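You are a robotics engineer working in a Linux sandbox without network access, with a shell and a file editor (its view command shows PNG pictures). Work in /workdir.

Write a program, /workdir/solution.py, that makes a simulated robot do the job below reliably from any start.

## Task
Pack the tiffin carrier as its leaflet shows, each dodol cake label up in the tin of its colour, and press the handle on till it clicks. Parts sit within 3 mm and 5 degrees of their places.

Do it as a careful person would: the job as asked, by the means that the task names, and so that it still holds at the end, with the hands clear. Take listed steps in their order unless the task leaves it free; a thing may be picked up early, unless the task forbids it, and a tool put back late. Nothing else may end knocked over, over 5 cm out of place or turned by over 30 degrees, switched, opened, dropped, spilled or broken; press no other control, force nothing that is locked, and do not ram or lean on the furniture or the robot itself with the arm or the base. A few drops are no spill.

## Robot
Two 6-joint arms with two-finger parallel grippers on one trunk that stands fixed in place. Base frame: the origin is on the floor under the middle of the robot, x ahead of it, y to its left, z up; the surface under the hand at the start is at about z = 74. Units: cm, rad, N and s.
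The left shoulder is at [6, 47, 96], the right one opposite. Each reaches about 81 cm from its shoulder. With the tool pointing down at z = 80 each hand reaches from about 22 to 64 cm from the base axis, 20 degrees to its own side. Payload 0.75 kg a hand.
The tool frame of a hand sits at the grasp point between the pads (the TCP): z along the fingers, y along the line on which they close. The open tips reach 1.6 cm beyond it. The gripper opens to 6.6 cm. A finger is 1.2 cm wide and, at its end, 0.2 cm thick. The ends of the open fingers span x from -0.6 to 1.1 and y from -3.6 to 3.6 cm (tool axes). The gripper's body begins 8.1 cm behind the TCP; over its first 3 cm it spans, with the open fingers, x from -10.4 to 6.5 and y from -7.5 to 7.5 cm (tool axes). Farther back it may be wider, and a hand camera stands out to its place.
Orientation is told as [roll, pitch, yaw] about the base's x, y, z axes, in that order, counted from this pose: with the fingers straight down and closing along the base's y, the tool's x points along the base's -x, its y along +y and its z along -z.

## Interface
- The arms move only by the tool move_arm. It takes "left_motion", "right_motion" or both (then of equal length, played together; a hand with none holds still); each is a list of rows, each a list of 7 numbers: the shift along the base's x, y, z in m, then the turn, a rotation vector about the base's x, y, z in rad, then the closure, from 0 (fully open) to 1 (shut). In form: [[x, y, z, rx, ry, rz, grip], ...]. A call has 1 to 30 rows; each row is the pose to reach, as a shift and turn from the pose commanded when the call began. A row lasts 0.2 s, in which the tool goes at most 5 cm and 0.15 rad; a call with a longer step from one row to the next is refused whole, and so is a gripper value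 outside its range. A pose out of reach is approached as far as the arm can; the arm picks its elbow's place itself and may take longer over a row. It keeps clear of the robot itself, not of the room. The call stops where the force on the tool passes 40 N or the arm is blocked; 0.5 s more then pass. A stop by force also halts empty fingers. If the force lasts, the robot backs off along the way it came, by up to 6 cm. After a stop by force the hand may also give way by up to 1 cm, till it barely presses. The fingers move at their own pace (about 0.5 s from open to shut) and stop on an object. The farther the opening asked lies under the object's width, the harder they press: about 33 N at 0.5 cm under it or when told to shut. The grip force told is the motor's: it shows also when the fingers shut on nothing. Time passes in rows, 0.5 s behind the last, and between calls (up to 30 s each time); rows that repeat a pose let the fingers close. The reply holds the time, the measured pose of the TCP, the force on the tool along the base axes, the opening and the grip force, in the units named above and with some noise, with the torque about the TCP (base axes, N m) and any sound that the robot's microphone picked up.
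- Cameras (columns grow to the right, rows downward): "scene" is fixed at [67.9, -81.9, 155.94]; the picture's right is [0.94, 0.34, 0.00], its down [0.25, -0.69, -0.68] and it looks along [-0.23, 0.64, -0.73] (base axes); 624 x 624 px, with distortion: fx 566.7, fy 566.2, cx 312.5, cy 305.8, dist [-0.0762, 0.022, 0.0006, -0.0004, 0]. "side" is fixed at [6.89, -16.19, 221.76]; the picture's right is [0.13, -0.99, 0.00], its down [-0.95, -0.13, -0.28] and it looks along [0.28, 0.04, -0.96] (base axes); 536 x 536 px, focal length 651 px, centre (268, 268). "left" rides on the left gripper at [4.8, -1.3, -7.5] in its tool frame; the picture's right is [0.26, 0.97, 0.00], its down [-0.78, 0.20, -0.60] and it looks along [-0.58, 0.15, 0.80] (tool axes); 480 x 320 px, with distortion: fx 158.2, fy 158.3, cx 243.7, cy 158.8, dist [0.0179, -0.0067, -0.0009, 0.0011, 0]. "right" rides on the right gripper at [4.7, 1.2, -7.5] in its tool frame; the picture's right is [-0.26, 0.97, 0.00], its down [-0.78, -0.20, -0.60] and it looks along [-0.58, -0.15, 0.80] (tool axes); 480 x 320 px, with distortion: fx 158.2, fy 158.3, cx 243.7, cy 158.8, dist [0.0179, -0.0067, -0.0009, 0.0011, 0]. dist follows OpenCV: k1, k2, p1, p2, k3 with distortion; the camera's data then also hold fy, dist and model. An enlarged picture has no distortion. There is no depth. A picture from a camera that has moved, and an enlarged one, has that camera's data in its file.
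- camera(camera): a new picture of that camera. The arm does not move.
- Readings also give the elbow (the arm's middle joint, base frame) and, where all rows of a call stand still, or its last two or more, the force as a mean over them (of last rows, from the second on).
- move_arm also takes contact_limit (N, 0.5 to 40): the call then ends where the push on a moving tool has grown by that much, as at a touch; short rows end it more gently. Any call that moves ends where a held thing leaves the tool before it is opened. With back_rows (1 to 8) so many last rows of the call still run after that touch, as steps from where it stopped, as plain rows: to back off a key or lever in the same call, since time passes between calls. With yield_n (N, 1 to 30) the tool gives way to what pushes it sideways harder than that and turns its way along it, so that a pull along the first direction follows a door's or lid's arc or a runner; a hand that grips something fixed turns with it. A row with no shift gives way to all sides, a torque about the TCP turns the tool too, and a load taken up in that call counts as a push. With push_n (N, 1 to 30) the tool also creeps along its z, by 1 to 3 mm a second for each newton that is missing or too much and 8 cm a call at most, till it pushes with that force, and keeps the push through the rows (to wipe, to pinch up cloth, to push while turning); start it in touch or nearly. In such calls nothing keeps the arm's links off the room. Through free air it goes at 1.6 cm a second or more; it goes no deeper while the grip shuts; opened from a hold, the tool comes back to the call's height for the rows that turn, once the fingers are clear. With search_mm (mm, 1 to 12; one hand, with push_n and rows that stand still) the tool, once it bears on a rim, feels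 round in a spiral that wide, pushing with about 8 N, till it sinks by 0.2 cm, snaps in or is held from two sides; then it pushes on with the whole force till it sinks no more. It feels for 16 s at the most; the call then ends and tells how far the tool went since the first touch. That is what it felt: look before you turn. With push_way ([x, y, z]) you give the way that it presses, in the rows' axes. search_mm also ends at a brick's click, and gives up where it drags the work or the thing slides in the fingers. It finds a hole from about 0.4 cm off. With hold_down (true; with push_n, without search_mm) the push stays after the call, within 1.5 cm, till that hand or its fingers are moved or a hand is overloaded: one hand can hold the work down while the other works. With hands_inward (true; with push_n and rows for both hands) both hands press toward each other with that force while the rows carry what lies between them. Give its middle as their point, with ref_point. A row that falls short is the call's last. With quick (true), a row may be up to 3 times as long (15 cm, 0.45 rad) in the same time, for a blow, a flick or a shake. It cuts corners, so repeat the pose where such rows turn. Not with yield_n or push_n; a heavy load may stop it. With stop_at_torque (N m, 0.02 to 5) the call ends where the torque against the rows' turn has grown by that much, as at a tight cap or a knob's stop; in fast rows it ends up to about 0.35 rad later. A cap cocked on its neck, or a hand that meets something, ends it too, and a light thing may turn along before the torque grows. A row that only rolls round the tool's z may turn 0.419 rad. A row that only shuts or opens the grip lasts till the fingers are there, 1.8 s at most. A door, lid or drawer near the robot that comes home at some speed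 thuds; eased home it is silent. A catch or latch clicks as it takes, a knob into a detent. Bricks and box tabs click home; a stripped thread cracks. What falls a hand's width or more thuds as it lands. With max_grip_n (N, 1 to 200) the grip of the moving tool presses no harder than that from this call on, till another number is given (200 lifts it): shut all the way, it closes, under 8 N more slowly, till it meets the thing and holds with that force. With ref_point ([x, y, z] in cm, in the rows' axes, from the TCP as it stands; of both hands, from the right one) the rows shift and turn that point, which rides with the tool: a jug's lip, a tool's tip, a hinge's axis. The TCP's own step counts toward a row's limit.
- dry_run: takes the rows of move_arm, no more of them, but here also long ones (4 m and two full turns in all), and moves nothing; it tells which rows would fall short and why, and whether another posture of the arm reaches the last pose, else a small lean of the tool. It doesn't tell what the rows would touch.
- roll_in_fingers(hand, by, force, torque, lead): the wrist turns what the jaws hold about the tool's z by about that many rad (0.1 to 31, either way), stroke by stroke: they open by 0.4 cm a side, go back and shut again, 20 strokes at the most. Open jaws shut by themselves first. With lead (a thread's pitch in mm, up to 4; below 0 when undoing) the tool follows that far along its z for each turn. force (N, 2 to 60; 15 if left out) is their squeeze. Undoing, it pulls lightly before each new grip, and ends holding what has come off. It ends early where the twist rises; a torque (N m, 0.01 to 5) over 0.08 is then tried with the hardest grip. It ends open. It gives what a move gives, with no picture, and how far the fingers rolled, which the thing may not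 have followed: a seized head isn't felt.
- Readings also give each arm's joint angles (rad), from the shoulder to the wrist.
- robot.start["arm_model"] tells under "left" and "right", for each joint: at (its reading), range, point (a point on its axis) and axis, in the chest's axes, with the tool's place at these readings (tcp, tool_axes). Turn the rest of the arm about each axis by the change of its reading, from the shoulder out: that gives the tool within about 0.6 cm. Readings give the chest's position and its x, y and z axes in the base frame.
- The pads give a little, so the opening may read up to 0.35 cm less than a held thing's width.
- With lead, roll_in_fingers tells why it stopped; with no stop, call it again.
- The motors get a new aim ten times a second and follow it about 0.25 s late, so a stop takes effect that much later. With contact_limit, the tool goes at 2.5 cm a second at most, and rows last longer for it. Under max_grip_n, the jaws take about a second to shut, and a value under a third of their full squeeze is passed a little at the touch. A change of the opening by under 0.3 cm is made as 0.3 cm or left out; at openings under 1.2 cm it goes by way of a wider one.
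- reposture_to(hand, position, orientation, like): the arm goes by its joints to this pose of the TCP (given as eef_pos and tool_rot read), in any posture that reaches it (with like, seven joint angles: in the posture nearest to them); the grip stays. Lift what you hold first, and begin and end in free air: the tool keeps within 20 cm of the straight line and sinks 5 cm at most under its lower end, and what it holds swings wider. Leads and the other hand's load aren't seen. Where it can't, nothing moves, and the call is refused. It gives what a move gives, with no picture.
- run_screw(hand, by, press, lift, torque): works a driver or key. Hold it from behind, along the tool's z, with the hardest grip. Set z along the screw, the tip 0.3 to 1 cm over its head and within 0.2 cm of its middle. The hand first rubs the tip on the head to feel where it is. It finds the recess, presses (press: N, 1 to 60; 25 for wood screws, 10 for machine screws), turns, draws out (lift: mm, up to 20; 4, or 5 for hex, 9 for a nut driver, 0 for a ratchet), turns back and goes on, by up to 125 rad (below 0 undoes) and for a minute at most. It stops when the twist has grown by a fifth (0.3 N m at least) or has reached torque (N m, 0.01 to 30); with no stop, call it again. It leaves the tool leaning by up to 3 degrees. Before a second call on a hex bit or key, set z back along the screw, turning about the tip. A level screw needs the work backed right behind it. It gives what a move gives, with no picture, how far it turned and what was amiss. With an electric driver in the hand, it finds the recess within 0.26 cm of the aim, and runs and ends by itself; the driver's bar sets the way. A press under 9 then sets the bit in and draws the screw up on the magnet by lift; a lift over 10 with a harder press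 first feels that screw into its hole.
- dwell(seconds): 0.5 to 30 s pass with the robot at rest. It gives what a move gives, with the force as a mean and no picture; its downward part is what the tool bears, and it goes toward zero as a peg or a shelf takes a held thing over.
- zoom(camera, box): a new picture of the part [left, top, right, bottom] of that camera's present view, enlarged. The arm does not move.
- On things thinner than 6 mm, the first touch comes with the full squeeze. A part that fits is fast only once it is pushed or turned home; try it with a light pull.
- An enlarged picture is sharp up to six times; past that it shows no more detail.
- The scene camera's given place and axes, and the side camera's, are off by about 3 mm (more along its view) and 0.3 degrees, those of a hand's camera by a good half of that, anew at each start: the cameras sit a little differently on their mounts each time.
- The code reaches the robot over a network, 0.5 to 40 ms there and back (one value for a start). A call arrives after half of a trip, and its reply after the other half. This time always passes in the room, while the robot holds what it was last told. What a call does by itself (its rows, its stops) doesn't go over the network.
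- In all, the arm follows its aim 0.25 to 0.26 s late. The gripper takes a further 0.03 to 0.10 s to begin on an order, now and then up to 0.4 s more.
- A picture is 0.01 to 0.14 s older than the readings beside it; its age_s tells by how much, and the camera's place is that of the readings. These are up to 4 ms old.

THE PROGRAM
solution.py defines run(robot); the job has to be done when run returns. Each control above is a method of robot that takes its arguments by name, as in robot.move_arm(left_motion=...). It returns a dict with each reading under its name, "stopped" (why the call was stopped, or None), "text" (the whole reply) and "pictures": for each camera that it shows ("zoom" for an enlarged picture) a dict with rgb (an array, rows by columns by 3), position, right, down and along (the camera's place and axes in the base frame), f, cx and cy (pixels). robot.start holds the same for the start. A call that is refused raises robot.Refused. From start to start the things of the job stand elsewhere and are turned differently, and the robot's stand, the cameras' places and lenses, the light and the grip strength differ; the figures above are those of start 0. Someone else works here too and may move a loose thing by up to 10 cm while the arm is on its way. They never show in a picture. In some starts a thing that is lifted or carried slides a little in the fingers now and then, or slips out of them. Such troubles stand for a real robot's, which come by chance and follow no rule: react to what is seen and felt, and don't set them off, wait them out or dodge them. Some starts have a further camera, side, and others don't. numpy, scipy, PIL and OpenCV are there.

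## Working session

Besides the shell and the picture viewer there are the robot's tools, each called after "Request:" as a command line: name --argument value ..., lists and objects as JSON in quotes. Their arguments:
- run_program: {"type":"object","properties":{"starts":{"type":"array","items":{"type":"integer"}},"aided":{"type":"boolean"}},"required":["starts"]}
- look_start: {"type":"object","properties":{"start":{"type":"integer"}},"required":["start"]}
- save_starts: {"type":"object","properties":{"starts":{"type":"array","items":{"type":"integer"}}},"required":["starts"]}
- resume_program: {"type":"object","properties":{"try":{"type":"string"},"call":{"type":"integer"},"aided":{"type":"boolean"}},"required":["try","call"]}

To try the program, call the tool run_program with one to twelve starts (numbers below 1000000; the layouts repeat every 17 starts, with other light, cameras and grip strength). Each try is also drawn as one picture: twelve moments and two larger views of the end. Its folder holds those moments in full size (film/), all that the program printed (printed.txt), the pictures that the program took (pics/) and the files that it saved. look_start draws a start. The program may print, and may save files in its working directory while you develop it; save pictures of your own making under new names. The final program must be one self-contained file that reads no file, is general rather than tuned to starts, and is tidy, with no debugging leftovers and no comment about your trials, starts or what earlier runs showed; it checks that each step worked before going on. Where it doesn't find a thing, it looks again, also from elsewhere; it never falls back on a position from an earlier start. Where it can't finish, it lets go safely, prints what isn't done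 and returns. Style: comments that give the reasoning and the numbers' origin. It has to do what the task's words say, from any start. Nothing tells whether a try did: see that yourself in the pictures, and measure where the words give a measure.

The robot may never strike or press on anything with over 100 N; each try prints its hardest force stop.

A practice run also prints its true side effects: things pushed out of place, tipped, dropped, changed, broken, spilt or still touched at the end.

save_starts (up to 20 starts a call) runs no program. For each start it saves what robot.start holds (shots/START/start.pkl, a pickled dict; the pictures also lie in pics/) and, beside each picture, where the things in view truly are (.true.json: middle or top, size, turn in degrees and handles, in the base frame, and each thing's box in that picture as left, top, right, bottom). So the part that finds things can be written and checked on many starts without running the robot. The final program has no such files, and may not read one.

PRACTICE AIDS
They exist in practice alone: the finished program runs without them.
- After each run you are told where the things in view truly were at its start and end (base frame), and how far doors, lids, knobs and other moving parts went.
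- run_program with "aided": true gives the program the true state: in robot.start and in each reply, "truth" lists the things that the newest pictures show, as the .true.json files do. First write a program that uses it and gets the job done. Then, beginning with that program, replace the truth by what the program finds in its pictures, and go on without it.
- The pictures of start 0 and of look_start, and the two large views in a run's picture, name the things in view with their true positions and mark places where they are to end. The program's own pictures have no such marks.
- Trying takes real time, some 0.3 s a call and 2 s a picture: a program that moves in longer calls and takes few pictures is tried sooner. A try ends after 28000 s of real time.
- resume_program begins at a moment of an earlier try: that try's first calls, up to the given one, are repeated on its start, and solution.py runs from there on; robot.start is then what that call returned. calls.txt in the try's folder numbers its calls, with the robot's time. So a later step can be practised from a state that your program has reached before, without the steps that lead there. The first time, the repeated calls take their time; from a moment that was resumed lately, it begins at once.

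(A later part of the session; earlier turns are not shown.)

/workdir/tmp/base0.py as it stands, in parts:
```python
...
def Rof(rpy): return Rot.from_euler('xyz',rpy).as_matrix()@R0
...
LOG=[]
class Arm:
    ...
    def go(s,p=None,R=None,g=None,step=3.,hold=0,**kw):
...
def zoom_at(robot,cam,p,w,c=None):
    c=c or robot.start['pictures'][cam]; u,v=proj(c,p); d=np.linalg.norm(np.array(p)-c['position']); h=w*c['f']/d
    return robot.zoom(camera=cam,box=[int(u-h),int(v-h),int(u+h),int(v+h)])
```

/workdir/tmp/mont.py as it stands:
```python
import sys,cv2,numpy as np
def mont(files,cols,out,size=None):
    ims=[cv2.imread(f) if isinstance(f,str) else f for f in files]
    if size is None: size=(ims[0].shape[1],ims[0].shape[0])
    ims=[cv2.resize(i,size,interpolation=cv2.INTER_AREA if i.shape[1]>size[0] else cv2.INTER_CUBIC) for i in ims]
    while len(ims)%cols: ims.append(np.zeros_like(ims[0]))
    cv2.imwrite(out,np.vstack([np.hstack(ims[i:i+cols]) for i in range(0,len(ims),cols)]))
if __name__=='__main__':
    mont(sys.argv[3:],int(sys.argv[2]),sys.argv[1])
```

Request:
run_program --starts '[13]'

```text
start 13: the program ran to its end; ended at 43 s after 52 calls; force stops 0; side effects: none; picture: runs/003_start13/film.png
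truly, at the start (base frame, cm): green tiffin tin middle [48.9, 3.6, 83.9], turned -96.0 degrees; green dodol cake middle [72.8, -24.6, 75.3], turned 87.0 degrees; yellow tiffin tin middle [60.8, 37.9, 77.0], turned -34.0 degrees; yellow dodol cake middle [50.1, -16.7, 76.1], turned -43.0 degrees; red tiffin tin middle [40.7, 40.2, 77.0], turned -86.0 degrees; red dodol cake middle [38.0, -25.7, 76.1], turned -95.0 degrees; purple tiffin tin middle [39.1, 19.4, 77.0], turned -153.0 degrees; purple dodol cake middle [32.8, -4.6, 75.3], turned 126.0 degrees; tiffin lid middle [40.8, -41.1, 76.0], turned 104.0 degrees; tiffin handle middle [63.1, -6.2, 75.0], turned 31.0 degrees; tiffin tin board middle [47.0, 30.7, 74.4], turned -96.0 degrees; stirrer pan middle [68.0, -56.5, 77.6], turned -90.0 degrees
truly, at the end (base frame, cm): green tiffin tin middle [48.9, 3.6, 83.9], turned -96.0 degrees; green dodol cake middle [72.8, -24.6, 75.3], turned 87.0 degrees; yellow tiffin tin middle [60.8, 37.9, 77.0], turned -34.0 degrees; yellow dodol cake middle [50.1, -16.7, 76.1], turned -43.0 degrees; red tiffin tin middle [40.7, 40.2, 77.0], turned -86.0 degrees; red dodol cake middle [38.0, -25.7, 76.1], turned -95.0 degrees; purple tiffin tin middle [39.1, 19.4, 77.0], turned -153.0 degrees; purple dodol cake middle [32.8, -4.6, 75.3], turned 126.0 degrees; tiffin lid middle [40.8, -41.1, 76.0], turned 104.0 degrees; tiffin handle middle [63.1, -6.2, 75.0], turned 31.0 degrees; tiffin tin board middle [47.0, 30.7, 74.4], turned -96.0 degrees; stirrer pan middle [68.0, -56.5, 77.6], turned -90.0 degrees; tiffin leaflet middle [81.4, 5.2, 87.3], turned -89.0 degrees
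.4 100. ] err [-0.06  0.22 -0.14] rerr [0.11 0.   0.  ] F [-8.0, 8.4, -4.0] None 29.4
ax1 0.2 left cmd [ 42.   14.6 100. ] err [-0.06  0.01 -0.13] rerr [0. 0. 0.] F [-6.4, 5.8, -3.0] None 30.2
ax1 0.2 left cmd [ 42.   14.8 100. ] err [-0.06 -0.15 -0.17] rerr [0.11 0.   0.11] F [5.0, -4.9, 2.2] None 30.9
ax1 0.2 left cmd [ 42.  15. 100.] err [-0.06 -0.18 -0.33] rerr [0.34 0.23 0.11] F [5.4, -5.7, 3.3] None 31.6
ax2 0.2 left cmd [ 42.   15.  100.2] err [-0.03 -0.15 -0.53] rerr [0.34 0.23 0.11] F [0.7, -0.8, -0.6] None 32.3
ax2 0.2 left cmd [ 42.   15.  100.4] err [-0.12 -0.06 -0.71] rerr [0.52 0.52 0.11] F [-3.7, 3.8, -3.2] None 33.0
ax2 0.2 left cmd [ 42.   15.  100.6] err [-0.13 -0.03 -0.86] rerr [0.63 0.52 0.11] F [-3.7, 3.6, -4.8] None 33.8
ax2 0.2 left cmd [ 42.   15.  100.8] err [-0.13 -0.06 -0.81] rerr [0.63 0.52 0.11] F [-4.2, 4.4, -4.5] None 34.5
ax2 0.2 left cmd [ 42.  15. 101.] err [-0.14 -0.06 -0.81] rerr [0.63 0.52 0.11] F [-3.0, 2.7, -5.0] None 35.2
ax2 -0.2 left cmd [ 42.   15.  100.8] err [-0.13 -0.06 -0.59] rerr [0.52 0.52 0.11] F [0.0, -0.4, -1.4] None 35.9
ax2 -0.2 left cmd [ 42.   15.  100.6] err [-0.07 -0.09 -0.42] rerr [0.4  0.29 0.11] F [7.7, -6.8, 2.8] None 36.6
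ax2 -0.2 left cmd [ 42.   15.  100.4] err [-0.08 -0.08 -0.5 ] rerr [0.4  0.4  0.11] F [7.1, -6.6, 2.6] None 37.4
ax2 -0.2 left cmd [ 42.   15.  100.2] err [-0.11 -0.06 -0.52] rerr [0.52 0.4  0.11] F [8.0, -7.7, 2.8] None 38.1
ax2 -0.2 left cmd [ 42.  15. 100.] err [-0.08 -0.08 -0.39] rerr [0.4  0.29 0.11] F [5.0, -5.4, 2.9] None 38.8
ax2 -0.2 left cmd [42.  15.  99.8] err [-0.05 -0.08 -0.28] rerr [0.34 0.23 0.11] F [4.8, -5.0, 3.1] None 39.5
ax2 -0.2 left cmd [42.  15.  99.6] err [-0.02 -0.13 -0.18] rerr [0.23 0.11 0.11] F [5.2, -4.8, 2.3] None 40.2
ax2 -0.2 left cmd [42.  15.  99.4] err [-0.03 -0.09 -0.31] rerr [0.34 0.23 0.11] F [6.7, -5.7, 2.7] None 40.9
ax2 0.2 left cmd [42.  15.  99.6] err [-0.02 -0.07 -0.52] rerr [0.34 0.23 0.11] F [0.8, -1.2, -1.2] None 41.7
ax2 0.2 left cmd [42.  15.  99.8] err [-0.07  0.   -0.71] rerr [0.4  0.29 0.11] F [-2.6, 2.1, -3.1] None 42.4
ax2 0.2 left cmd [ 42.  15. 100.] err [-0.14  0.05 -0.88] rerr [0.57 0.52 0.11] F [-2.8, 2.0, -3.5] None 43.1
[0.87, 0.4, 0.4, 0.74, 0.45, 0.44, 0.43, 0.43, 0.43, 0.49, 0.73, 0.48, 0.44, 0.43, 0.44, 0.43, 0.43, 0.76, 0.44, 0.48, 0.43, 0.45, 0.43, 0.43, 0.75, 0.42, 0.41, 0.41, 0.42, 0.41, 0.4, 0.82, 0.41, 0.42, 0.42, 0.41, 0.41, 0.42, 0.75, 0.4, 0.4, 0.39, 0.41, 0.4, 0.42, 0.68, 0.42, 0.43, 0.43, 0.42, 0.45]
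```

```bash
cd /workdir; d=$(ls -d runs/* | tail -1); ls $d $d/pics; cat $d/printed.txt
```

```text
runs/003_start13:
calls.txt
film
film.png
log.pkl
pics
printed.txt
solution.py

runs/003_start13/pics:
000_left.json
000_left.png
000_right.json
000_right.png
000_scene.json
000_scene.png
000_side.json
000_side.png
/workdir/runs/003_start13
time: 1.6
left_eef_pos: [41.92, 15.13, 99.87]
left_tool_rot: [0.002, 0.003, -0.003]
left_wrist_force: [-8.2, 6.5, -3.5]
left_moment: [-0.15, -0.13, -0.01]
left_opening: 6.6
left_finger_force: 0.1
left_joint angles: [0.726, 0.438, 0.0, 1.161, 0.0, 1.548, 0.721]
left_elbow: [19.6, 34.99, 120.59]
right_eef_pos: [37.42, -65.17, 104.41]
right_tool_rot: [0.014, 0.024, -0.002]
right_wrist_force: [-0.6, -0.3, -1.0]
right_moment: [0.06, -0.1, 0.01]
right_opening: 6.6
right_finger_force: 0.1
right_joint angles: [-0.525, 0.031, 0.0, 1.587, 0.0, 1.552, -0.524]
right_elbow: [12.0, -50.5, 125.78]
left joints allow a turn about the tool's z of: [3.665, -2.269]
chest position: [0.01, 0.01, 95.98]
chest axes: [[1.0, 0.0, 0.0], [0.0, 1.0, 0.0], [0.0, 0.0, 1.0]]
dict_keys(['stopped', 'text', 'time', 'left_eef_pos', 'left_tool_rot', 'left_wrist_force', 'left_moment', 'left_opening', 'left_finger_force', 'left_joint angles', 'left_elbow', 'right_eef_pos', 'right_tool_rot', 'right_wrist_force', 'right_moment', 'right_opening', 'right_finger_force', 'right_joint angles', 'right_elbow', "left joints allow a turn about the tool's z of", 'chest position', 'chest axes', 'pictures']) dict_keys([]) 0.8717234134674072
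 left cmd [ 42.  15. 100.] err [-0.08  0.13 -0.13] rerr [ 0.11  0.17 -0.17] F [-8.2, 6.5, -3.5] None 1.6
hold left cmd [ 42.  15. 100.] err [-0.05  0.1  -0.13] rerr [ 0.11  0.11 -0.11] F [-8.4, 7.1, -2.7] None 2.3
hold left cmd [ 42.  15. 100.] err [-0.04  0.1  -0.12] rerr [ 0.11  0.11 -0.11] F [-8.7, 7.2, -3.1] None 3.0
dwell left cmd [ 42.  15. 100.] err [ 0.02  0.08 -0.11] rerr [ 0.11  0.11 -0.11] F [-4.8, 5.8, -2.4] None 8.5
ax0 0.2 left cmd [ 42.2  15.  100. ] err [-0.17  0.07 -0.16] rerr [ 0.11  0.17 -0.11] F [-8.2, 6.9, -4.1] None 9.2
ax0 0.2 left cmd [ 42.4  15.  100. ] err [-0.23  0.02 -0.11] rerr [ 0.11  0.11 -0.11] F [-8.0, 8.2, -4.6] None 9.9
ax0 0.2 left cmd [ 42.6  15.  100. ] err [-0.28 -0.06 -0.05] rerr [ 0.06  0.11 -0.  ] F [-9.2, 7.8, -3.4] None 10.7
ax0 0.2 left cmd [ 42.8  15.  100. ] err [-0.24  0.04 -0.04] rerr [0.06 0.11 0.11] F [-10.0, 8.2, -4.0] None 11.4
ax0 0.2 left cmd [ 43.  15. 100.] err [-0.3  -0.02 -0.08] rerr [ 0.06  0.11 -0.  ] F [-8.0, 7.5, -3.4] None 12.1
ax0 -0.2 left cmd [ 42.8  15.  100. ] err [-0.05 -0.01 -0.11] rerr [ 0.06  0.11 -0.  ] F [-1.7, 1.1, 0.0] None 12.8
ax0 -0.2 left cmd [ 42.6  15.  100. ] err [ 0.08  0.06 -0.45] rerr [ 0.29  0.4  -0.  ] F [6.7, -5.8, 2.7] None 13.6
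ax0 -0.2 left cmd [ 42.4  15.  100. ] err [ 0.09  0.02 -0.67] rerr [ 0.52  0.57 -0.  ] F [9.1, -8.0, 1.8] None 14.3
ax0 -0.2 left cmd [ 42.2  15.  100. ] err [ 0.15 -0.03 -0.88] rerr [ 0.69  0.69 -0.  ] F [9.7, -9.3, 2.4] None 15.1
ax0 -0.2 left cmd [ 42.  15. 100.] err [ 0.15  0.09 -0.95] rerr [ 0.8   0.86 -0.01] F [11.0, -9.1, 3.2] None 15.8
ax0 -0.2 left cmd [ 41.8  15.  100. ] err [ 0.19  0.06 -0.93] rerr [ 0.8   0.8  -0.01] F [10.7, -10.7, 2.3] None 16.5
ax0 -0.2 left cmd [ 41.6  15.  100. ] err [ 0.2  -0.01 -0.98] rerr [ 0.8   0.8  -0.01] F [11.5, -8.0, 1.1] None 17.2
ax0 -0.2 left cmd [ 41.4  15.  100. ] err [ 0.19  0.05 -1.03] rerr [0.8  0.8  0.11] F [10.3, -9.6, 1.4] None 17.9
ax0 0.2 left cmd [ 41.6  15.  100. ] err [-0.02  0.04 -1.02] rerr [0.8  0.8  0.11] F [5.0, -3.9, -1.0] None 18.7
ax0 0.2 left cmd [ 41.8  15.  100. ] err [-0.22  0.04 -1.  ] rerr [0.8  0.8  0.11] F [2.7, -1.5, -2.4] None 19.4
ax0 0.2 left cmd [ 42.  15. 100.] err [-0.28 -0.01 -0.74] rerr [0.46 0.52 0.11] F [-4.1, 3.5, -3.7] None 20.1
ax1 0.2 left cmd [ 42.   15.2 100. ] err [-0.19 -0.1  -0.74] rerr [0.46 0.52 0.11] F [-2.0, 1.8, -2.6] None 20.8
ax1 0.2 left cmd [ 42.   15.4 100. ] err [-0.1  -0.22 -0.72] rerr [0.46 0.52 0.11] F [7.7, -7.5, 1.7] None 21.5
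ax1 0.2 left cmd [ 42.   15.6 100. ] err [-0.05 -0.19 -0.85] rerr [ 0.69  0.69 -0.  ] F [9.1, -8.9, 1.9] None 22.3
ax1 0.2 left cmd [ 42.   15.8 100. ] err [ 0.02 -0.24 -0.97] rerr [ 0.69  0.8  -0.  ] F [9.9, -8.8, 2.6] None 23.0
ax1 0.2 left cmd [ 42.  16. 100.] err [ 0.04 -0.17 -0.99] rerr [ 0.69  0.8  -0.  ] F [11.0, -9.9, 2.5] None 23.7
ax1 -0.2 left cmd [ 42.   15.8 100. ] err [ 0.03  0.05 -1.  ] rerr [0.69 0.8  0.11] F [5.3, -4.4, 0.3] None 24.4
ax1 -0.2 left cmd [ 42.   15.6 100. ] err [ 0.03  0.24 -0.98] rerr [ 0.69  0.69 -0.  ] F [-0.1, 0.2, -3.0] None 25.1
ax1 -0.2 left cmd [ 42.   15.4 100. ] err [-0.04  0.24 -0.8 ] rerr [ 0.57  0.57 -0.  ] F [-2.4, 2.3, -4.2] None 25.9
ax1 -0.2 left cmd [ 42.   15.2 100. ] err [-0.12  0.24 -0.65] rerr [ 0.4  0.4 -0. ] F [-4.3, 4.6, -4.2] None 26.6
ax1 -0.2 left cmd [ 42.  15. 100.] err [-0.01  0.28 -0.25] rerr [ 0.11  0.06 -0.  ] F [-6.1, 6.2, -2.9] None 27.3
ax1 -0.2 left cmd [ 42.   14.8 100. ] err [-0.07  0.23 -0.15] rerr [ 0.   -0.11  0.  ] F [-9.1, 7.5, -4.0] None 28.0
ax1 -0.2 left cmd [ 42.   14.6 100. ] err [-0.1   0.23 -0.12] rerr [0. 0. 0.] F [-8.4, 7.9, -4.1] None 28.7
ax1 -0.2 left cmd [ 42.   14.4 100. ] err [-0.06  0.22 -0.14] rerr [0.11 0.   0.  ] F [-8.0, 8.4, -4.0] None 29.4
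ax1 0.2 left cmd [ 42.   14.6 100. ] err [-0.06  0.01 -0.13] rerr [0. 0. 0.] F [-6.4, 5.8, -3.0] None 30.2
ax1 0.2 left cmd [ 42.   14.8 100. ] err [-0.06 -0.15 -0.17] rerr [0.11 0.   0.11] F [5.0, -4.9, 2.2] None 30.9
ax1 0.2 left cmd [ 42.  15. 100.] err [-0.06 -0.18 -0.33] rerr [0.34 0.23 0.11] F [5.4, -5.7, 3.3] None 31.6
ax2 0.2 left cmd [ 42.   15.  100.2] err [-0.03 -0.15 -0.53] rerr [0.34 0.23 0.11] F [0.7, -0.8, -0.6] None 32.3
ax2 0.2 left cmd [ 42.   15.  100.4] err [-0.12 -0.06 -0.71] rerr [0.52 0.52 0.11] F [-3.7, 3.8, -3.2] None 33.0
ax2 0.2 left cmd [ 42.   15.  100.6] err [-0.13 -0.03 -0.86] rerr [0.63 0.52 0.11] F [-3.7, 3.6, -4.8] None 33.8
ax2 0.2 left cmd [ 42.   15.  100.8] err [-0.13 -0.06 -0.81] rerr [0.63 0.52 0.11] F [-4.2, 4.4, -4.5] None 34.5
ax2 0.2 left cmd [ 42.  15. 101.] err [-0.14 -0.06 -0.81] rerr [0.63 0.52 0.11] F [-3.0, 2.7, -5.0] None 35.2
ax2 -0.2 left cmd [ 42.   15.  100.8] err [-0.13 -0.06 -0.59] rerr [0.52 0.52 0.11] F [0.0, -0.4, -1.4] None 35.9
ax2 -0.2 left cmd [ 42.   15.  100.6] err [-0.07 -0.09 -0.42] rerr [0.4  0.29 0.11] F [7.7, -6.8, 2.8] None 36.6
ax2 -0.2 left cmd [ 42.   15.  100.4] err [-0.08 -0.08 -0.5 ] rerr [0.4  0.4  0.11] F [7.1, -6.6, 2.6] None 37.4
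ax2 -0.2 left cmd [ 42.   15.  100.2] err [-0.11 -0.06 -0.52] rerr [0.52 0.4  0.11] F [8.0, -7.7, 2.8] None 38.1
ax2 -0.2 left cmd [ 42.  15. 100.] err [-0.08 -0.08 -0.39] rerr [0.4  0.29 0.11] F [5.0, -5.4, 2.9] None 38.8
ax2 -0.2 left cmd [42.  15.  99.8] err [-0.05 -0.08 -0.28] rerr [0.34 0.23 0.11] F [4.8, -5.0, 3.1] None 39.5
ax2 -0.2 left cmd [42.  15.  99.6] err [-0.02 -0.13 -0.18] rerr [0.23 0.11 0.11] F [5.2, -4.8, 2.3] None 40.2
ax2 -0.2 left cmd [42.  15.  99.4] err [-0.03 -0.09 -0.31] rerr [0.34 0.23 0.11] F [6.7, -5.7, 2.7] None 40.9
ax2 0.2 left cmd [42.  15.  99.6] err [-0.02 -0.07 -0.52] rerr [0.34 0.23 0.11] F [0.8, -1.2, -1.2] None 41.7
ax2 0.2 left cmd [42.  15.  99.8] err [-0.07  0.   -0.71] rerr [0.4  0.29 0.11] F [-2.6, 2.1, -3.1] None 42.4
ax2 0.2 left cmd [ 42.  15. 100.] err [-0.14  0.05 -0.88] rerr [0.57 0.52 0.11] F [-2.8, 2.0, -3.5] None 43.1
[0.87, 0.4, 0.4, 0.74, 0.45, 0.44, 0.43, 0.43, 0.43, 0.49, 0.73, 0.48, 0.44, 0.43, 0.44, 0.43, 0.43, 0.76, 0.44, 0.48, 0.43, 0.45, 0.43, 0.43, 0.75, 0.42, 0.41, 0.41, 0.42, 0.41, 0.4, 0.82, 0.41, 0.42, 0.42, 0.41, 0.41, 0.42, 0.75, 0.4, 0.4, 0.39, 0.41, 0.4, 0.42, 0.68, 0.42, 0.43, 0.43, 0.42, 0.45]
```

```bash
cd /workdir; cat > tmp/kin.py <<'E'
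import numpy as np
from scipy.spatial.transform import Rotation as Rot
IDX=[0,1,3,4,5,6]
class Kin:
    def __init__(s,start,h):
        m=start['arm_model'][h]
        s.at=np.array(m['at'])[IDX]; s.pt=np.array(m['point'])[IDX]+np.array(start['chest position']); s.ax=np.array(m['axis'])[IDX]; s.ax/=np.linalg.norm(s.ax,axis=1)[:,None]
        s.tcp=np.array(m['tcp'])+np.array(start['chest position']); s.R=Rot.from_matrix(np.array(m['tool_axes']).T).as_matrix(); s.rng=np.array(m['range'])[IDX]
    def fk(s,q,jac=False):
        R=np.eye(3);t=np.zeros(3);P=[];A=[]
        for i in range(6):
            P.append(R@s.pt[i]+t);A.append(R@s.ax[i])
            Ri=Rot.from_rotvec(s.ax[i]*(q[i]-s.at[i])).as_matrix()
            t=t+R@(s.pt[i]-Ri@s.pt[i]);R=R@Ri
        p=R@s.tcp+t
        if jac:
            A=np.array(A);return p,R@s.R,np.vstack([np.cross(A,p-np.array(P)).T,A.T])
        return p,R@s.R
    def ik(s,p,R,q):
        q=np.array(q,float)
        for i in range(30):
            a,b,J=s.fk(q,True);e=np.r_[p-a,Rot.from_matrix(R@b.T).as_rotvec()]
            if np.abs(e).max()<1e-6:break
            d=np.linalg.lstsq(J,e,rcond=None)[0]; q+=d*min(1,.3/np.abs(d).max())
        return q
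E
cat > tmp/a1.py <<'E'
import pickle,sys;sys.path.insert(0,'tmp')
from kin import *;from base0 import Rof
np.set_printoptions(suppress=True,linewidth=200)
st=pickle.load(open('shots/13/start.pkl','rb'));K=Kin(st,'left')
for l in pickle.load(open('runs/003_start13/log.pkl','rb')):
    q=np.array(l['r']['left_joint angles'])[IDX];p,R=K.fk(q)
    qr=K.ik(np.array(l['r']['left_eef_pos']),Rof(l['r']['left_tool_rot']),q)
    qc=K.ik(l['p'],l['R'],q)
    print(l['p'].round(1),(p-l['r']['left_eef_pos']).round(2),'qc',(1000*(qc-K.at)).round(0),'q-qc',(1000*(qr-qc)).round(0))
E
python3 tmp/a1.py
```

```text
[ 42.  15. 100.] [-0.01  0.01 -0.07] qc [ 206.  321. -353.   -1.   18.  208.] q-qc [-1. -3.  9.  0. -2. -4.]
[ 42.  15. 100.] [-0.01  0.01 -0.11] qc [ 206.  321. -353.   -1.   18.  208.] q-qc [-1. -2.  7. -0. -3. -3.]
[ 42.  15. 100.] [ 0.02 -0.02 -0.06] qc [ 206.  321. -353.   -1.   18.  208.] q-qc [-1. -1.  6. -0. -2. -3.]
[ 42.2  15.  100. ] [ 0.03  0.06 -0.07] qc [ 203.  327. -363.   -1.   21.  205.] q-qc [ 1. -4. 12.  0. -4. -1.]
[ 42.4  15.  100. ] [ 0.04 -0.01 -0.02] qc [ 200.  333. -372.   -1.   25.  203.] q-qc [ 3. -5. 12. -0. -4.  1.]
[ 42.6  15.  100. ] [-0.    0.03 -0.08] qc [ 198.  339. -382.   -1.   29.  200.] q-qc [ 5. -5. 10.  1. -3.  4.]
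[ 42.8  15.  100. ] [-0.01 -0.01 -0.01] qc [ 195.  346. -392.   -1.   33.  197.] q-qc [ 2. -7. 12.  1. -3.  4.]
[ 43.  15. 100.] [0.03 0.03 0.03] qc [ 192.  352. -403.   -1.   37.  195.] q-qc [ 4. -7. 14.  1. -5.  4.]
[ 42.8  15.  100. ] [-0.02  0.01 -0.04] qc [ 195.  346. -392.   -1.   33.  197.] q-qc [ 1.  1.  3.  1. -1.  1.]
[ 42.6  15.  100. ] [-0.01 -0.    0.  ] qc [ 198.  339. -382.   -1.   29.  200.] q-qc [-2.  8.  2.  1. -1. -2.]
[ 42.4  15.  100. ] [0.05 0.02 0.01] qc [ 200.  333. -372.   -1.   25.  203.] q-qc [-1. 14.  0. -0. -0. -2.]
[ 42.2  15.  100. ] [-0.02 -0.01 -0.04] qc [ 203.  327. -363.   -1.   21.  205.] q-qc [-1. 20. -3. -1. -0. -1.]
[ 42.  15. 100.] [-0.01  0.04  0.01] qc [ 206.  321. -353.   -1.   18.  208.] q-qc [-3. 20.  0. -1.  1. -3.]
[ 41.8  15.  100. ] [-0.    0.02 -0.07] qc [ 209.  315. -343.   -1.   14.  211.] q-qc [-3. 21. -3. -1.  1. -3.]
[ 41.6  15.  100. ] [-0.02  0.01 -0.04] qc [ 211.  309. -334.   -1.   11.  214.] q-qc [-2. 23. -4. -1.  1. -2.]
[ 41.4  15.  100. ] [0.02 0.04 0.02] qc [ 214.  303. -325.   -1.    7.  216.] q-qc [-3. 21.  0. -1. -2. -1.]
[ 41.6  15.  100. ] [-0.03 -0.02  0.01] qc [ 211.  309. -334.   -1.   11.  214.] q-qc [ 0. 16.  9. -1. -5.  2.]
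[ 41.8  15.  100. ] [-0.03 -0.02 -0.01] qc [ 209.  315. -343.   -1.   14.  211.] q-qc [ 3. 10. 18. -1. -8.  5.]
[ 42.  15. 100.] [ 0.02 -0.02  0.  ] qc [ 206.  321. -353.   -1.   18.  208.] q-qc [  4.   2.  21.   0. -11.   6.]
[ 42.   15.2 100. ] [ 0.02 -0.02  0.  ] qc [ 203.  316. -344.   -1.   14.  205.] q-qc [ 4.  8. 13.  0. -8.  6.]
[ 42.   15.4 100. ] [ 0.06  0.04 -0.02] qc [ 200.  311. -336.   -1.   11.  202.] q-qc [ 5. 13.  3.  0. -4.  7.]
[ 42.   15.6 100. ] [ 0.03 -0.01 -0.04] qc [ 196.  305. -328.   -1.    8.  199.] q-qc [ 4. 18. -0. -1. -1.  4.]
[ 42.   15.8 100. ] [-0.03 -0.04  0.01] qc [ 193.  300. -320.   -1.    5.  196.] q-qc [ 3. 23. -4.  0. -0.  3.]
[ 42.  16. 100.] [-0.04  0.   -0.04] qc [ 190.  295. -311.   -1.    2.  192.] q-qc [ 2. 22. -1.  0. -2.  2.]
[ 42.   15.8 100. ] [-0.04 -0.02 -0.04] qc [ 193.  300. -320.   -1.    5.  196.] q-qc [-1. 16.  8.  0. -6.  1.]
[ 42.   15.6 100. ] [-0.01 -0.03 -0.  ] qc [ 196.  305. -328.   -1.    8.  199.] q-qc [ -4.  10.  17.  -1. -10.  -4.]
[ 42.   15.4 100. ] [ 0.02  0.01 -0.03] qc [ 200.  311. -336.   -1.   11.  202.] q-qc [ -3.   5.  19.  -1. -10.  -3.]
[ 42.   15.2 100. ] [ 0.06 -0.   -0.03] qc [ 203.  316. -344.   -1.   14.  205.] q-qc [ -2.  -1.  24.  -1. -13.  -2.]
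[ 42.  15. 100.] [ 0.   -0.02 -0.02] qc [ 206.  321. -353.   -1.   18.  208.] q-qc [ -4.  -6.  18.  -1. -10.  -4.]
[ 42.   14.8 100. ] [-0.01 -0.02 -0.05] qc [ 209.  326. -362.   -1.   21.  211.] q-qc [ -2.  -9.  20.  -1. -12.  -2.]
[ 42.   14.6 100. ] [-0.  0. -0.] qc [ 212.  332. -370.   -1.   24.  214.] q-qc [ -2.  -9.  19.  -0. -10.  -2.]
[ 42.   14.4 100. ] [-0.04 -0.05 -0.05] qc [ 215.  337. -379.   -1.   28.  217.] q-qc [-2. -7. 15. -1. -7. -2.]
[ 42.   14.6 100. ] [-0.04 -0.04 -0.06] qc [ 212.  332. -370.   -1.   24.  214.] q-qc [ 1. -2.  8.  0. -6.  1.]
[ 42.   14.8 100. ] [-0.01  0.02 -0.08] qc [ 209.  326. -362.   -1.   21.  211.] q-qc [ 4.  3.  0. -1. -2.  6.]
[ 42.  15. 100.] [ 0.01 -0.04 -0.01] qc [ 206.  321. -353.   -1.   18.  208.] q-qc [ 4.  9. -3. -2.  1.  6.]
[ 42.   15.  100.2] [-0.02 -0.   -0.07] qc [ 206.  321. -359.   -1.   24.  208.] q-qc [ 3.  9.  3. -2. -5.  6.]
[ 42.   15.  100.4] [-0.   -0.03 -0.03] qc [ 206.  321. -366.   -1.   31.  208.] q-qc [ 3.  9. 10. -1. -6.  5.]
[ 42.   15.  100.6] [-0.02 -0.03 -0.05] qc [ 206.  321. -373.   -1.   38.  208.] q-qc [ 3.  9. 15. -2. -9.  5.]
[ 42.   15.  100.8] [-0.02 -0.   -0.09] qc [ 206.  321. -379.   -1.   44.  208.] q-qc [ 4.  9. 12. -2. -7.  6.]
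[ 42.  15. 101.] [ 0.02  0.02 -0.08] qc [ 206.  321. -386.   -1.   51.  208.] q-qc [ 4.  9. 13. -2. -8.  6.]
[ 42.   15.  100.8] [ 0.01  0.02 -0.1 ] qc [ 206.  321. -379.   -1.   44.  208.] q-qc [ 3.  8.  7. -1. -2.  5.]
[ 42.   15.  100.6] [ 0.03 -0.01 -0.07] qc [ 206.  321. -373.   -1.   38.  208.] q-qc [ 3.  7.  2. -2. -1.  5.]
[ 42.   15.  100.4] [ 0.02 -0.01 -0.09] qc [ 206.  321. -366.   -1.   31.  208.] q-qc [ 3.  8.  4. -1. -2.  5.]
[ 42.   15.  100.2] [0.01 0.01 0.02] qc [ 206.  321. -359.   -1.   24.  208.] q-qc [ 3.  8.  5. -2. -1.  5.]
[ 42.  15. 100.] [-0.01  0.02 -0.03] qc [ 206.  321. -353.   -1.   18.  208.] q-qc [ 3.  7.  2. -2. -0.  5.]
[42.  15.  99.8] [ 0.02 -0.03  0.03] qc [ 206.  321. -347.   -1.   11.  208.] q-qc [ 3.  7. -1. -2.  2.  5.]
[42.  15.  99.6] [-0.02  0.02 -0.05] qc [ 206.  322. -340.   -1.    5.  208.] q-qc [ 3.  6. -4. -2.  2.  5.]
[42.  15.  99.4] [-0.01 -0.01 -0.02] qc [ 206.  322. -334.   -1.   -2.  208.] q-qc [ 3.  8. -2. -2.  1.  5.]
[42.  15.  99.6] [ 0.04  0.04 -0.01] qc [ 206.  322. -340.   -1.    5.  208.] q-qc [ 2.  8.  5. -2. -6.  4.]
[42.  15.  99.8] [ 0.02  0.04 -0.02] qc [ 206.  321. -347.   -1.   11.  208.] q-qc [  2.   6.  15.  -2. -12.   4.]
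[ 42.  15. 100.] [0.04 0.02 0.01] qc [ 206.  321. -353.   -1.   18.  208.] q-qc [  2.   6.  19.  -1. -12.   4.]
```

```bash
cd /workdir; cat tmp/base0.py > solution.py; cat >> solution.py <<'E'
PICS={}
def keep(name,r,cam='zoom'):
    PICS[name]=dict(r['pictures'][cam]); PICS[name]['read']={k:v for k,v in LOG[-1]['r'].items()}; return PICS[name]
def run(robot):
    L=Arm(robot,'left');R=Arm(robot,'right')
    L.go([40,30,105],Rof([0,0,0]))
    R.go([42,-30,105],Rof([0,0,0]))
    for cam in ('scene','side'):
        keep('gr_open_'+cam,zoom_at(robot,cam,[42,-30,112],14))
    R.go(R=Rof([0,0,1.57]),g=1,hold=3)
    for cam in ('scene','side'):
        keep('gr_90_'+cam,zoom_at(robot,cam,[42,-30,112],14))
    keep('r_closed',robot.camera(camera='right'),'right')
    R.go([45,-15,108],Rof([0,0,0]),g=0,hold=3)
    # left camera looks at the right gripper from the front and side
    L.go([45,18,112],Rof([-1.2,0,0]))
    c=keep('l_look',robot.camera(camera='left'),'left')
    keep('l_look_z',zoom_at(robot,'left',[45,-15,115],15,c))
    R.go(R=Rof([0,0,1.57]))
    keep('l_look_z90',zoom_at(robot,'left',[45,-15,115],15,c))
    L.go([40,30,105],Rof([0,0,0]))
    R.go(R=Rof([0,0,0]))
    R.go([60,-10,100]);R.go([60,-6,85])
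    c=keep('r_handle',robot.camera(camera='right'),'right')
    keep('r_handle_z',zoom_at(robot,'right',[63.1,-6.2,75],8,c))
    R.go([60,-10,104])
    R.go([48.9,3.6,102])
    c=keep('r_base',robot.camera(camera='right'),'right')
    keep('r_base_z',zoom_at(robot,'right',[48.9,3.6,85],12,c))
    R.go([45,-25,104])
    L.go([39.1,19.4,100],Rof([0,0,.47]));L.go([39.1,19.4,86])
    c=keep('l_tin',robot.camera(camera='left'),'left')
    keep('l_tin_z',zoom_at(robot,'left',[39.1,19.4,78],7.5,c))
    keep('l_tin_z2',zoom_at(robot,'left',[39.1-5.1,19.4-2.6,78.3],2,c))
    try: r=robot.zoom(camera='left',box=[-20,-20,100,100]); print(r['text'],{k:(v if k!='rgb' else v.shape) for k,v in r['pictures']['zoom'].items()})
    except Exception as e: print(e)
    try: r=robot.zoom(camera='left',box=[100.5,20,300.7,60]); print(r['text'],{k:(v if k!='rgb' else v.shape) for k,v in r['pictures']['zoom'].items()})
    except Exception as e: print(e)
    pickle.dump((LOG,PICS),open('log.pkl','wb'))
    for k,v in PICS.items(): cv2.imwrite('my_'+k+'.png',v['rgb'][...,::-1])
E
```

```text
(no output)
```

Request:
run_program --starts '[13]'

```text
start 13: the program crashed; ended at 14 s after 12 calls; force stops 0; side effects: none; picture: runs/004_start13/film.png
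truly, at the start (base frame, cm): green tiffin tin middle [48.9, 3.6, 83.9], turned -96.0 degrees; green dodol cake middle [72.8, -24.6, 75.3], turned 87.0 degrees; yellow tiffin tin middle [60.8, 37.9, 77.0], turned -34.0 degrees; yellow dodol cake middle [50.1, -16.7, 76.1], turned -43.0 degrees; red tiffin tin middle [40.7, 40.2, 77.0], turned -86.0 degrees; red dodol cake middle [38.0, -25.7, 76.1], turned -95.0 degrees; purple tiffin tin middle [39.1, 19.4, 77.0], turned -153.0 degrees; purple dodol cake middle [32.8, -4.6, 75.3], turned 126.0 degrees; tiffin lid middle [40.8, -41.1, 76.0], turned 104.0 degrees; tiffin handle middle [63.1, -6.2, 75.0], turned 31.0 degrees; tiffin tin board middle [47.0, 30.7, 74.4], turned -96.0 degrees; stirrer pan middle [68.0, -56.5, 77.6], turned -90.0 degrees
truly, at the end (base frame, cm): green tiffin tin middle [48.9, 3.6, 83.9], turned -96.0 degrees; green dodol cake middle [72.8, -24.6, 75.3], turned 87.0 degrees; yellow tiffin tin middle [60.8, 37.9, 77.0], turned -34.0 degrees; yellow dodol cake middle [50.1, -16.7, 76.1], turned -43.0 degrees; red tiffin tin middle [40.7, 40.2, 77.0], turned -86.0 degrees; red dodol cake middle [38.0, -25.7, 76.1], turned -95.0 degrees; purple tiffin tin middle [39.1, 19.4, 77.0], turned -153.0 degrees; purple dodol cake middle [32.8, -4.6, 75.3], turned 126.0 degrees; tiffin lid middle [40.8, -41.1, 76.0], turned 104.0 degrees; tiffin handle middle [63.1, -6.2, 75.0], turned 31.0 degrees; tiffin cake board middle [45.9, -27.6, 74.4], turned -93.0 degrees; tiffin tin board middle [47.0, 30.7, 74.4], turned -96.0 degrees
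Traceback (most recent call last):
  File "solution.py", line 54, in run
    keep('l_look_z',zoom_at(robot,'left',[45,-15,115],15,c))
                    ~~~~~~~^^^^^^^^^^^^^^^^^^^^^^^^^^^^^^^^
  File "solution.py", line 36, in zoom_at
    return robot.zoom(camera=cam,box=[int(u-h),int(v-h),int(u+h),int(v+h)])
           ~~~~~~~~~~^^^^^^^^^^^^^^^^^^^^^^^^^^^^^^^^^^^^^^^^^^^^^^^^^^^^^^
Refused: -15 is not a number from 0 to 320
```

```bash
cd /workdir; d=$(ls -d runs/* | tail -1); python3 -c "
import cv2,glob
for f in sorted(glob.glob('$d/my_*')): print(f,cv2.imread(f).shape)"; python3 tmp/mont.py tmp/m1.png 3 $d/my_gr_*.png $d/my_l_look_z*.png
```

```text
[ WARN:0@0.007] global loadsave.cpp:275 findDecoder imread_('runs/004_start13/my_gr_*.png'): can't open/read file: check file path/integrity
[ WARN:0@0.007] global loadsave.cpp:275 findDecoder imread_('runs/004_start13/my_l_look_z*.png'): can't open/read file: check file path/integrity
Traceback (most recent call last):
  File "/workdir/tmp/mont.py", line 9, in <module>
    mont(sys.argv[3:],int(sys.argv[2]),sys.argv[1])
    ~~~~^^^^^^^^^^^^^^^^^^^^^^^^^^^^^^^^^^^^^^^^^^^
  File "/workdir/tmp/mont.py", line 4, in mont
    if size is None: size=(ims[0].shape[1],ims[0].shape[0])
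                           ^^^^^^^^^^^^
AttributeError: 'NoneType' object has no attribute 'shape'
```

View /workdir/tmp/m1.png

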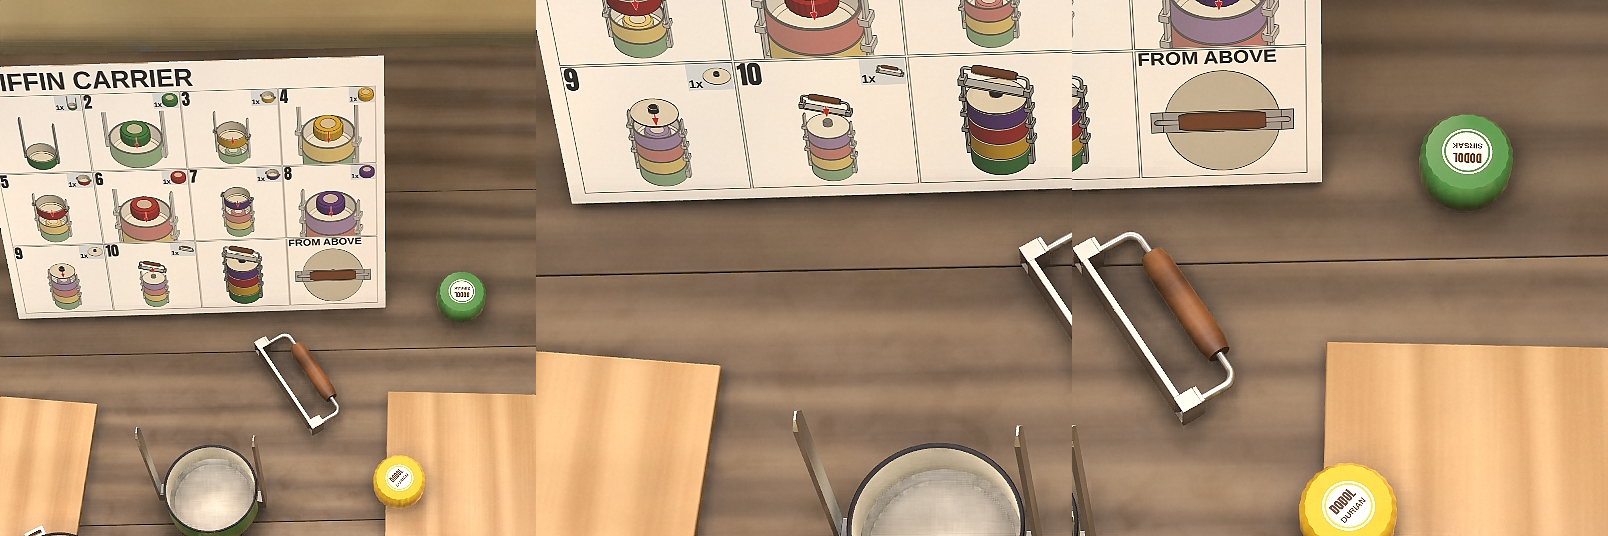

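```bash
cd /workdir; python3 - <<'E'
for f in ('tmp/base0.py','solution.py'):
    s=open(f).read()
    s=s.replace("return robot.zoom(camera=cam,box=[int(u-h),int(v-h),int(u+h),int(v+h)])","H,W=c['rgb'].shape[:2]; h=min(h,H/2); u=np.clip(u,h,W-h); v=np.clip(v,h,H-h)\n    return robot.zoom(camera=cam,box=[int(u-h),int(v-h),int(u+h),int(v+h)])")
    open(f,'w').write(s)
E
```

```text
(no output)
```

Request:
run_program --starts '[13]'

```text
start 13: the program ran to its end; ended at 34 s after 32 calls; force stops 0; side effects: none; picture: runs/005_start13/film.png
truly, at the start (base frame, cm): green tiffin tin middle [48.9, 3.6, 83.9], turned -96.0 degrees; green dodol cake middle [72.8, -24.6, 75.3], turned 87.0 degrees; yellow tiffin tin middle [60.8, 37.9, 77.0], turned -34.0 degrees; yellow dodol cake middle [50.1, -16.7, 76.1], turned -43.0 degrees; red tiffin tin middle [40.7, 40.2, 77.0], turned -86.0 degrees; red dodol cake middle [38.0, -25.7, 76.1], turned -95.0 degrees; purple tiffin tin middle [39.1, 19.4, 77.0], turned -153.0 degrees; purple dodol cake middle [32.8, -4.6, 75.3], turned 126.0 degrees; tiffin lid middle [40.8, -41.1, 76.0], turned 104.0 degrees; tiffin handle middle [63.1, -6.2, 75.0], turned 31.0 degrees; tiffin tin board middle [47.0, 30.7, 74.4], turned -96.0 degrees; stirrer pan middle [68.0, -56.5, 77.6], turned -90.0 degrees
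truly, at the end (base frame, cm): green tiffin tin middle [48.9, 3.6, 83.9], turned -96.0 degrees; green dodol cake middle [72.8, -24.6, 75.3], turned 87.0 degrees; yellow tiffin tin middle [60.8, 37.9, 77.0], turned -34.0 degrees; yellow dodol cake middle [50.1, -16.7, 76.1], turned -43.0 degrees; red tiffin tin middle [40.7, 40.2, 77.0], turned -86.0 degrees; red dodol cake middle [38.0, -25.7, 76.1], turned -95.0 degrees; purple tiffin tin middle [39.1, 19.4, 77.0], turned -153.0 degrees; purple dodol cake middle [32.8, -4.6, 75.3], turned 126.0 degrees; tiffin lid middle [40.8, -41.1, 76.0], turned 104.0 degrees; tiffin handle middle [63.1, -6.2, 75.0], turned 31.0 degrees; tiffin tin board middle [47.0, 30.7, 74.4], turned -96.0 degrees; tiffin cake board middle [45.9, -27.6, 74.4], turned -93.0 degrees; tiffin leaflet middle [81.4, 5.2, 87.3], turned -89.0 degrees
-20 is not a number from 0 to 480
2.42 times; it has an f, cx and cy of its own {'position': array([35.28, 16.04, 94.01]), 'right': array([-0.6677,  0.7444, -0.0063]), 'down': array([0.5924, 0.5364, 0.6011]), 'along': array([ 0.4508,  0.3977, -0.7991]), 'f': 382.9, 'cx': 343.3, 'cy': 407.6, 'age_s': 0.107, 'rgb': (320, 480, 3)}
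```

```bash
cd /workdir; d=$(ls -d runs/* | tail -1); python3 -c "
import cv2,glob
for f in sorted(glob.glob('$d/my_*')): print(f,cv2.imread(f).shape)"; python3 tmp/mont.py tmp/m1.png 3 $d/my_gr_*.png $d/my_l_look_z*.png
```

```text
runs/005_start13/my_gr_90_scene.png (624, 624, 3)
runs/005_start13/my_gr_90_side.png (536, 536, 3)
runs/005_start13/my_gr_open_scene.png (624, 624, 3)
runs/005_start13/my_gr_open_side.png (536, 536, 3)
runs/005_start13/my_l_look.png (320, 480, 3)
runs/005_start13/my_l_look_z.png (320, 480, 3)
runs/005_start13/my_l_look_z90.png (320, 480, 3)
runs/005_start13/my_l_tin.png (320, 480, 3)
runs/005_start13/my_l_tin_z.png (320, 480, 3)
runs/005_start13/my_l_tin_z2.png (320, 480, 3)
runs/005_start13/my_r_base.png (320, 480, 3)
runs/005_start13/my_r_base_z.png (320, 480, 3)
runs/005_start13/my_r_closed.png (320, 480, 3)
runs/005_start13/my_r_handle.png (320, 480, 3)
runs/005_start13/my_r_handle_z.png (320, 480, 3)
```

View /workdir/tmp/m1.png

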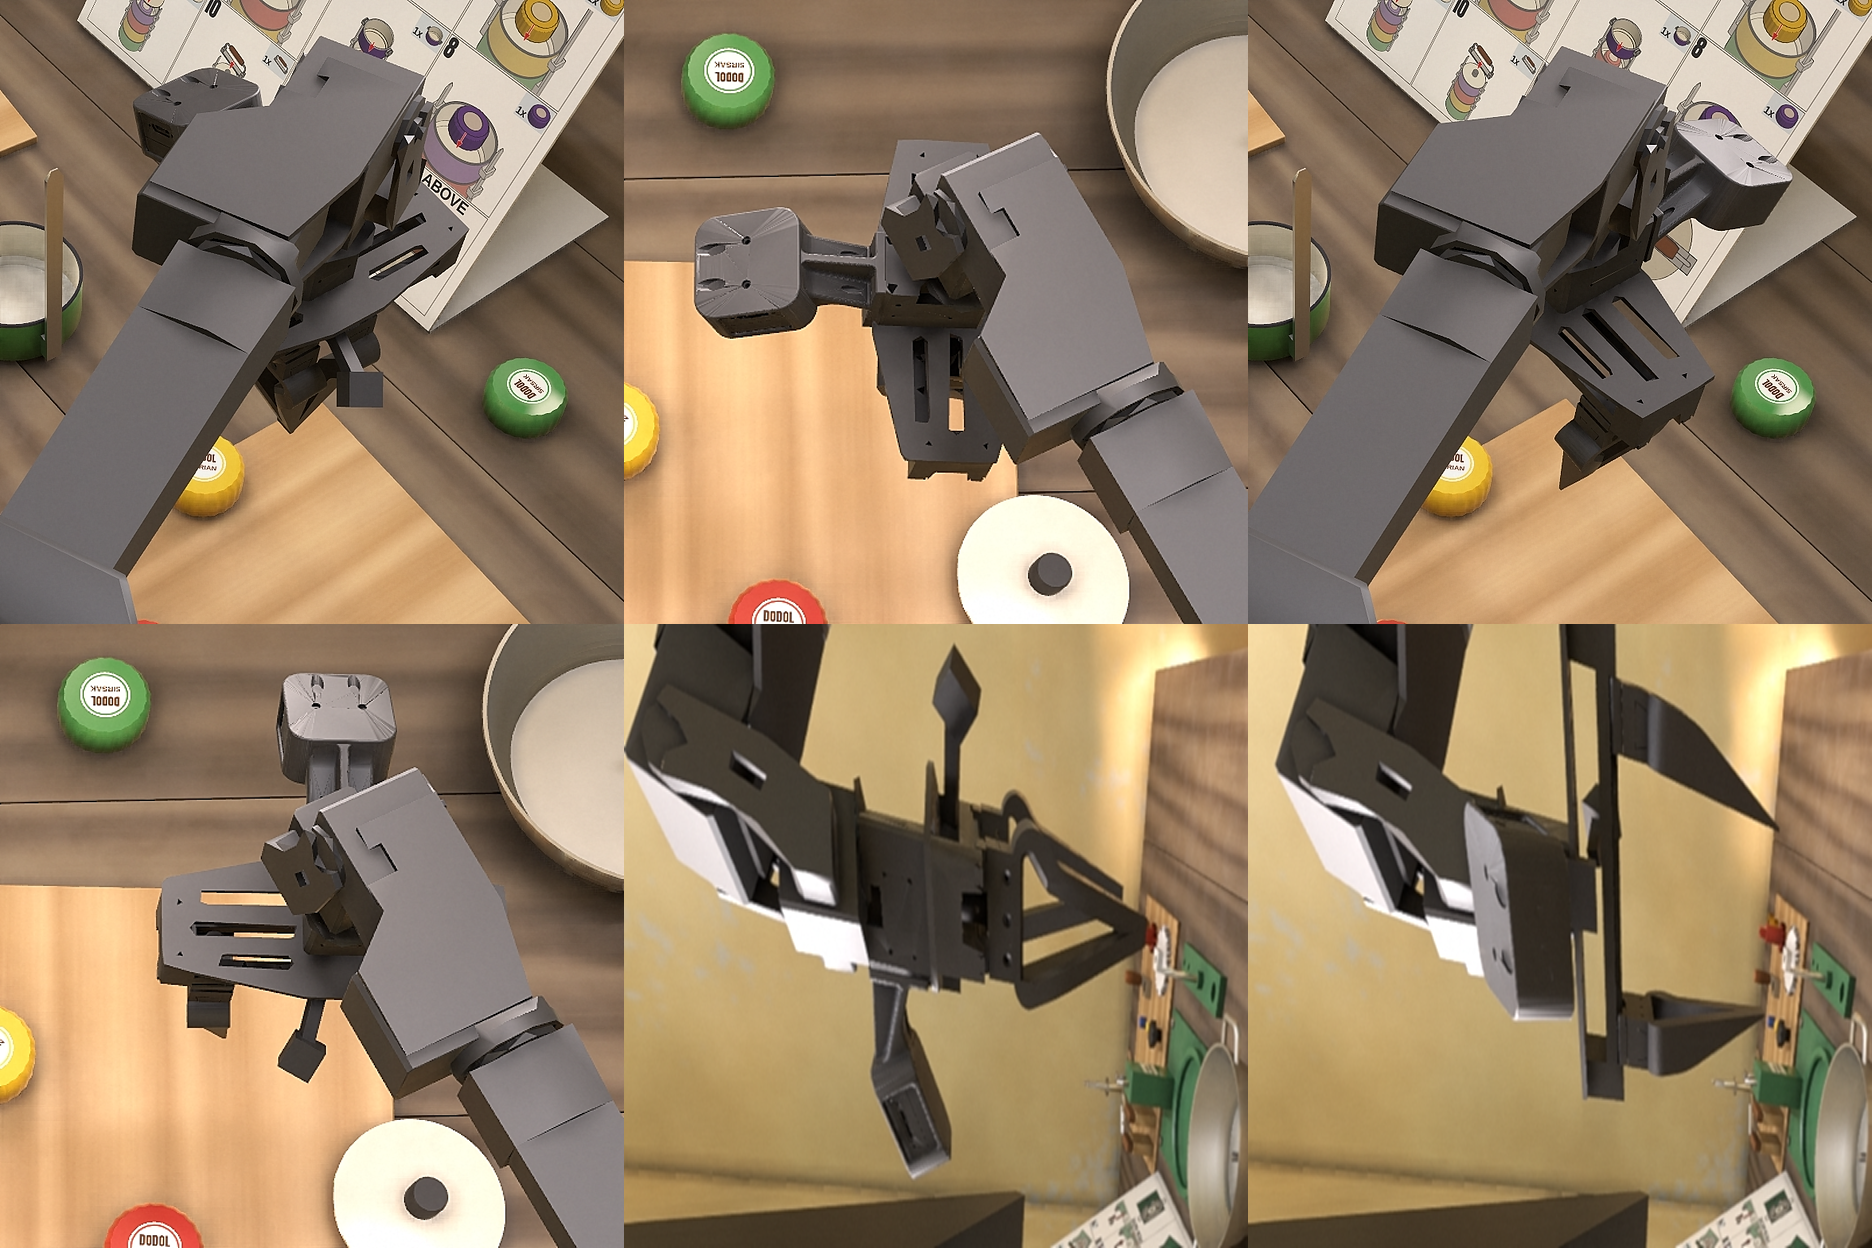

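```bash
cd /workdir; d=$(ls -d runs/* | tail -1); python3 -c "
import sys;sys.path.insert(0,'tmp')
from mont import mont
mont(['$d/my_'+n+'.png' for n in 'r_closed r_handle r_handle_z r_base r_base_z l_tin l_tin_z l_tin_z2'.split()],3,'tmp/m1.png',(660,440))"
```

```text
(no output)
```

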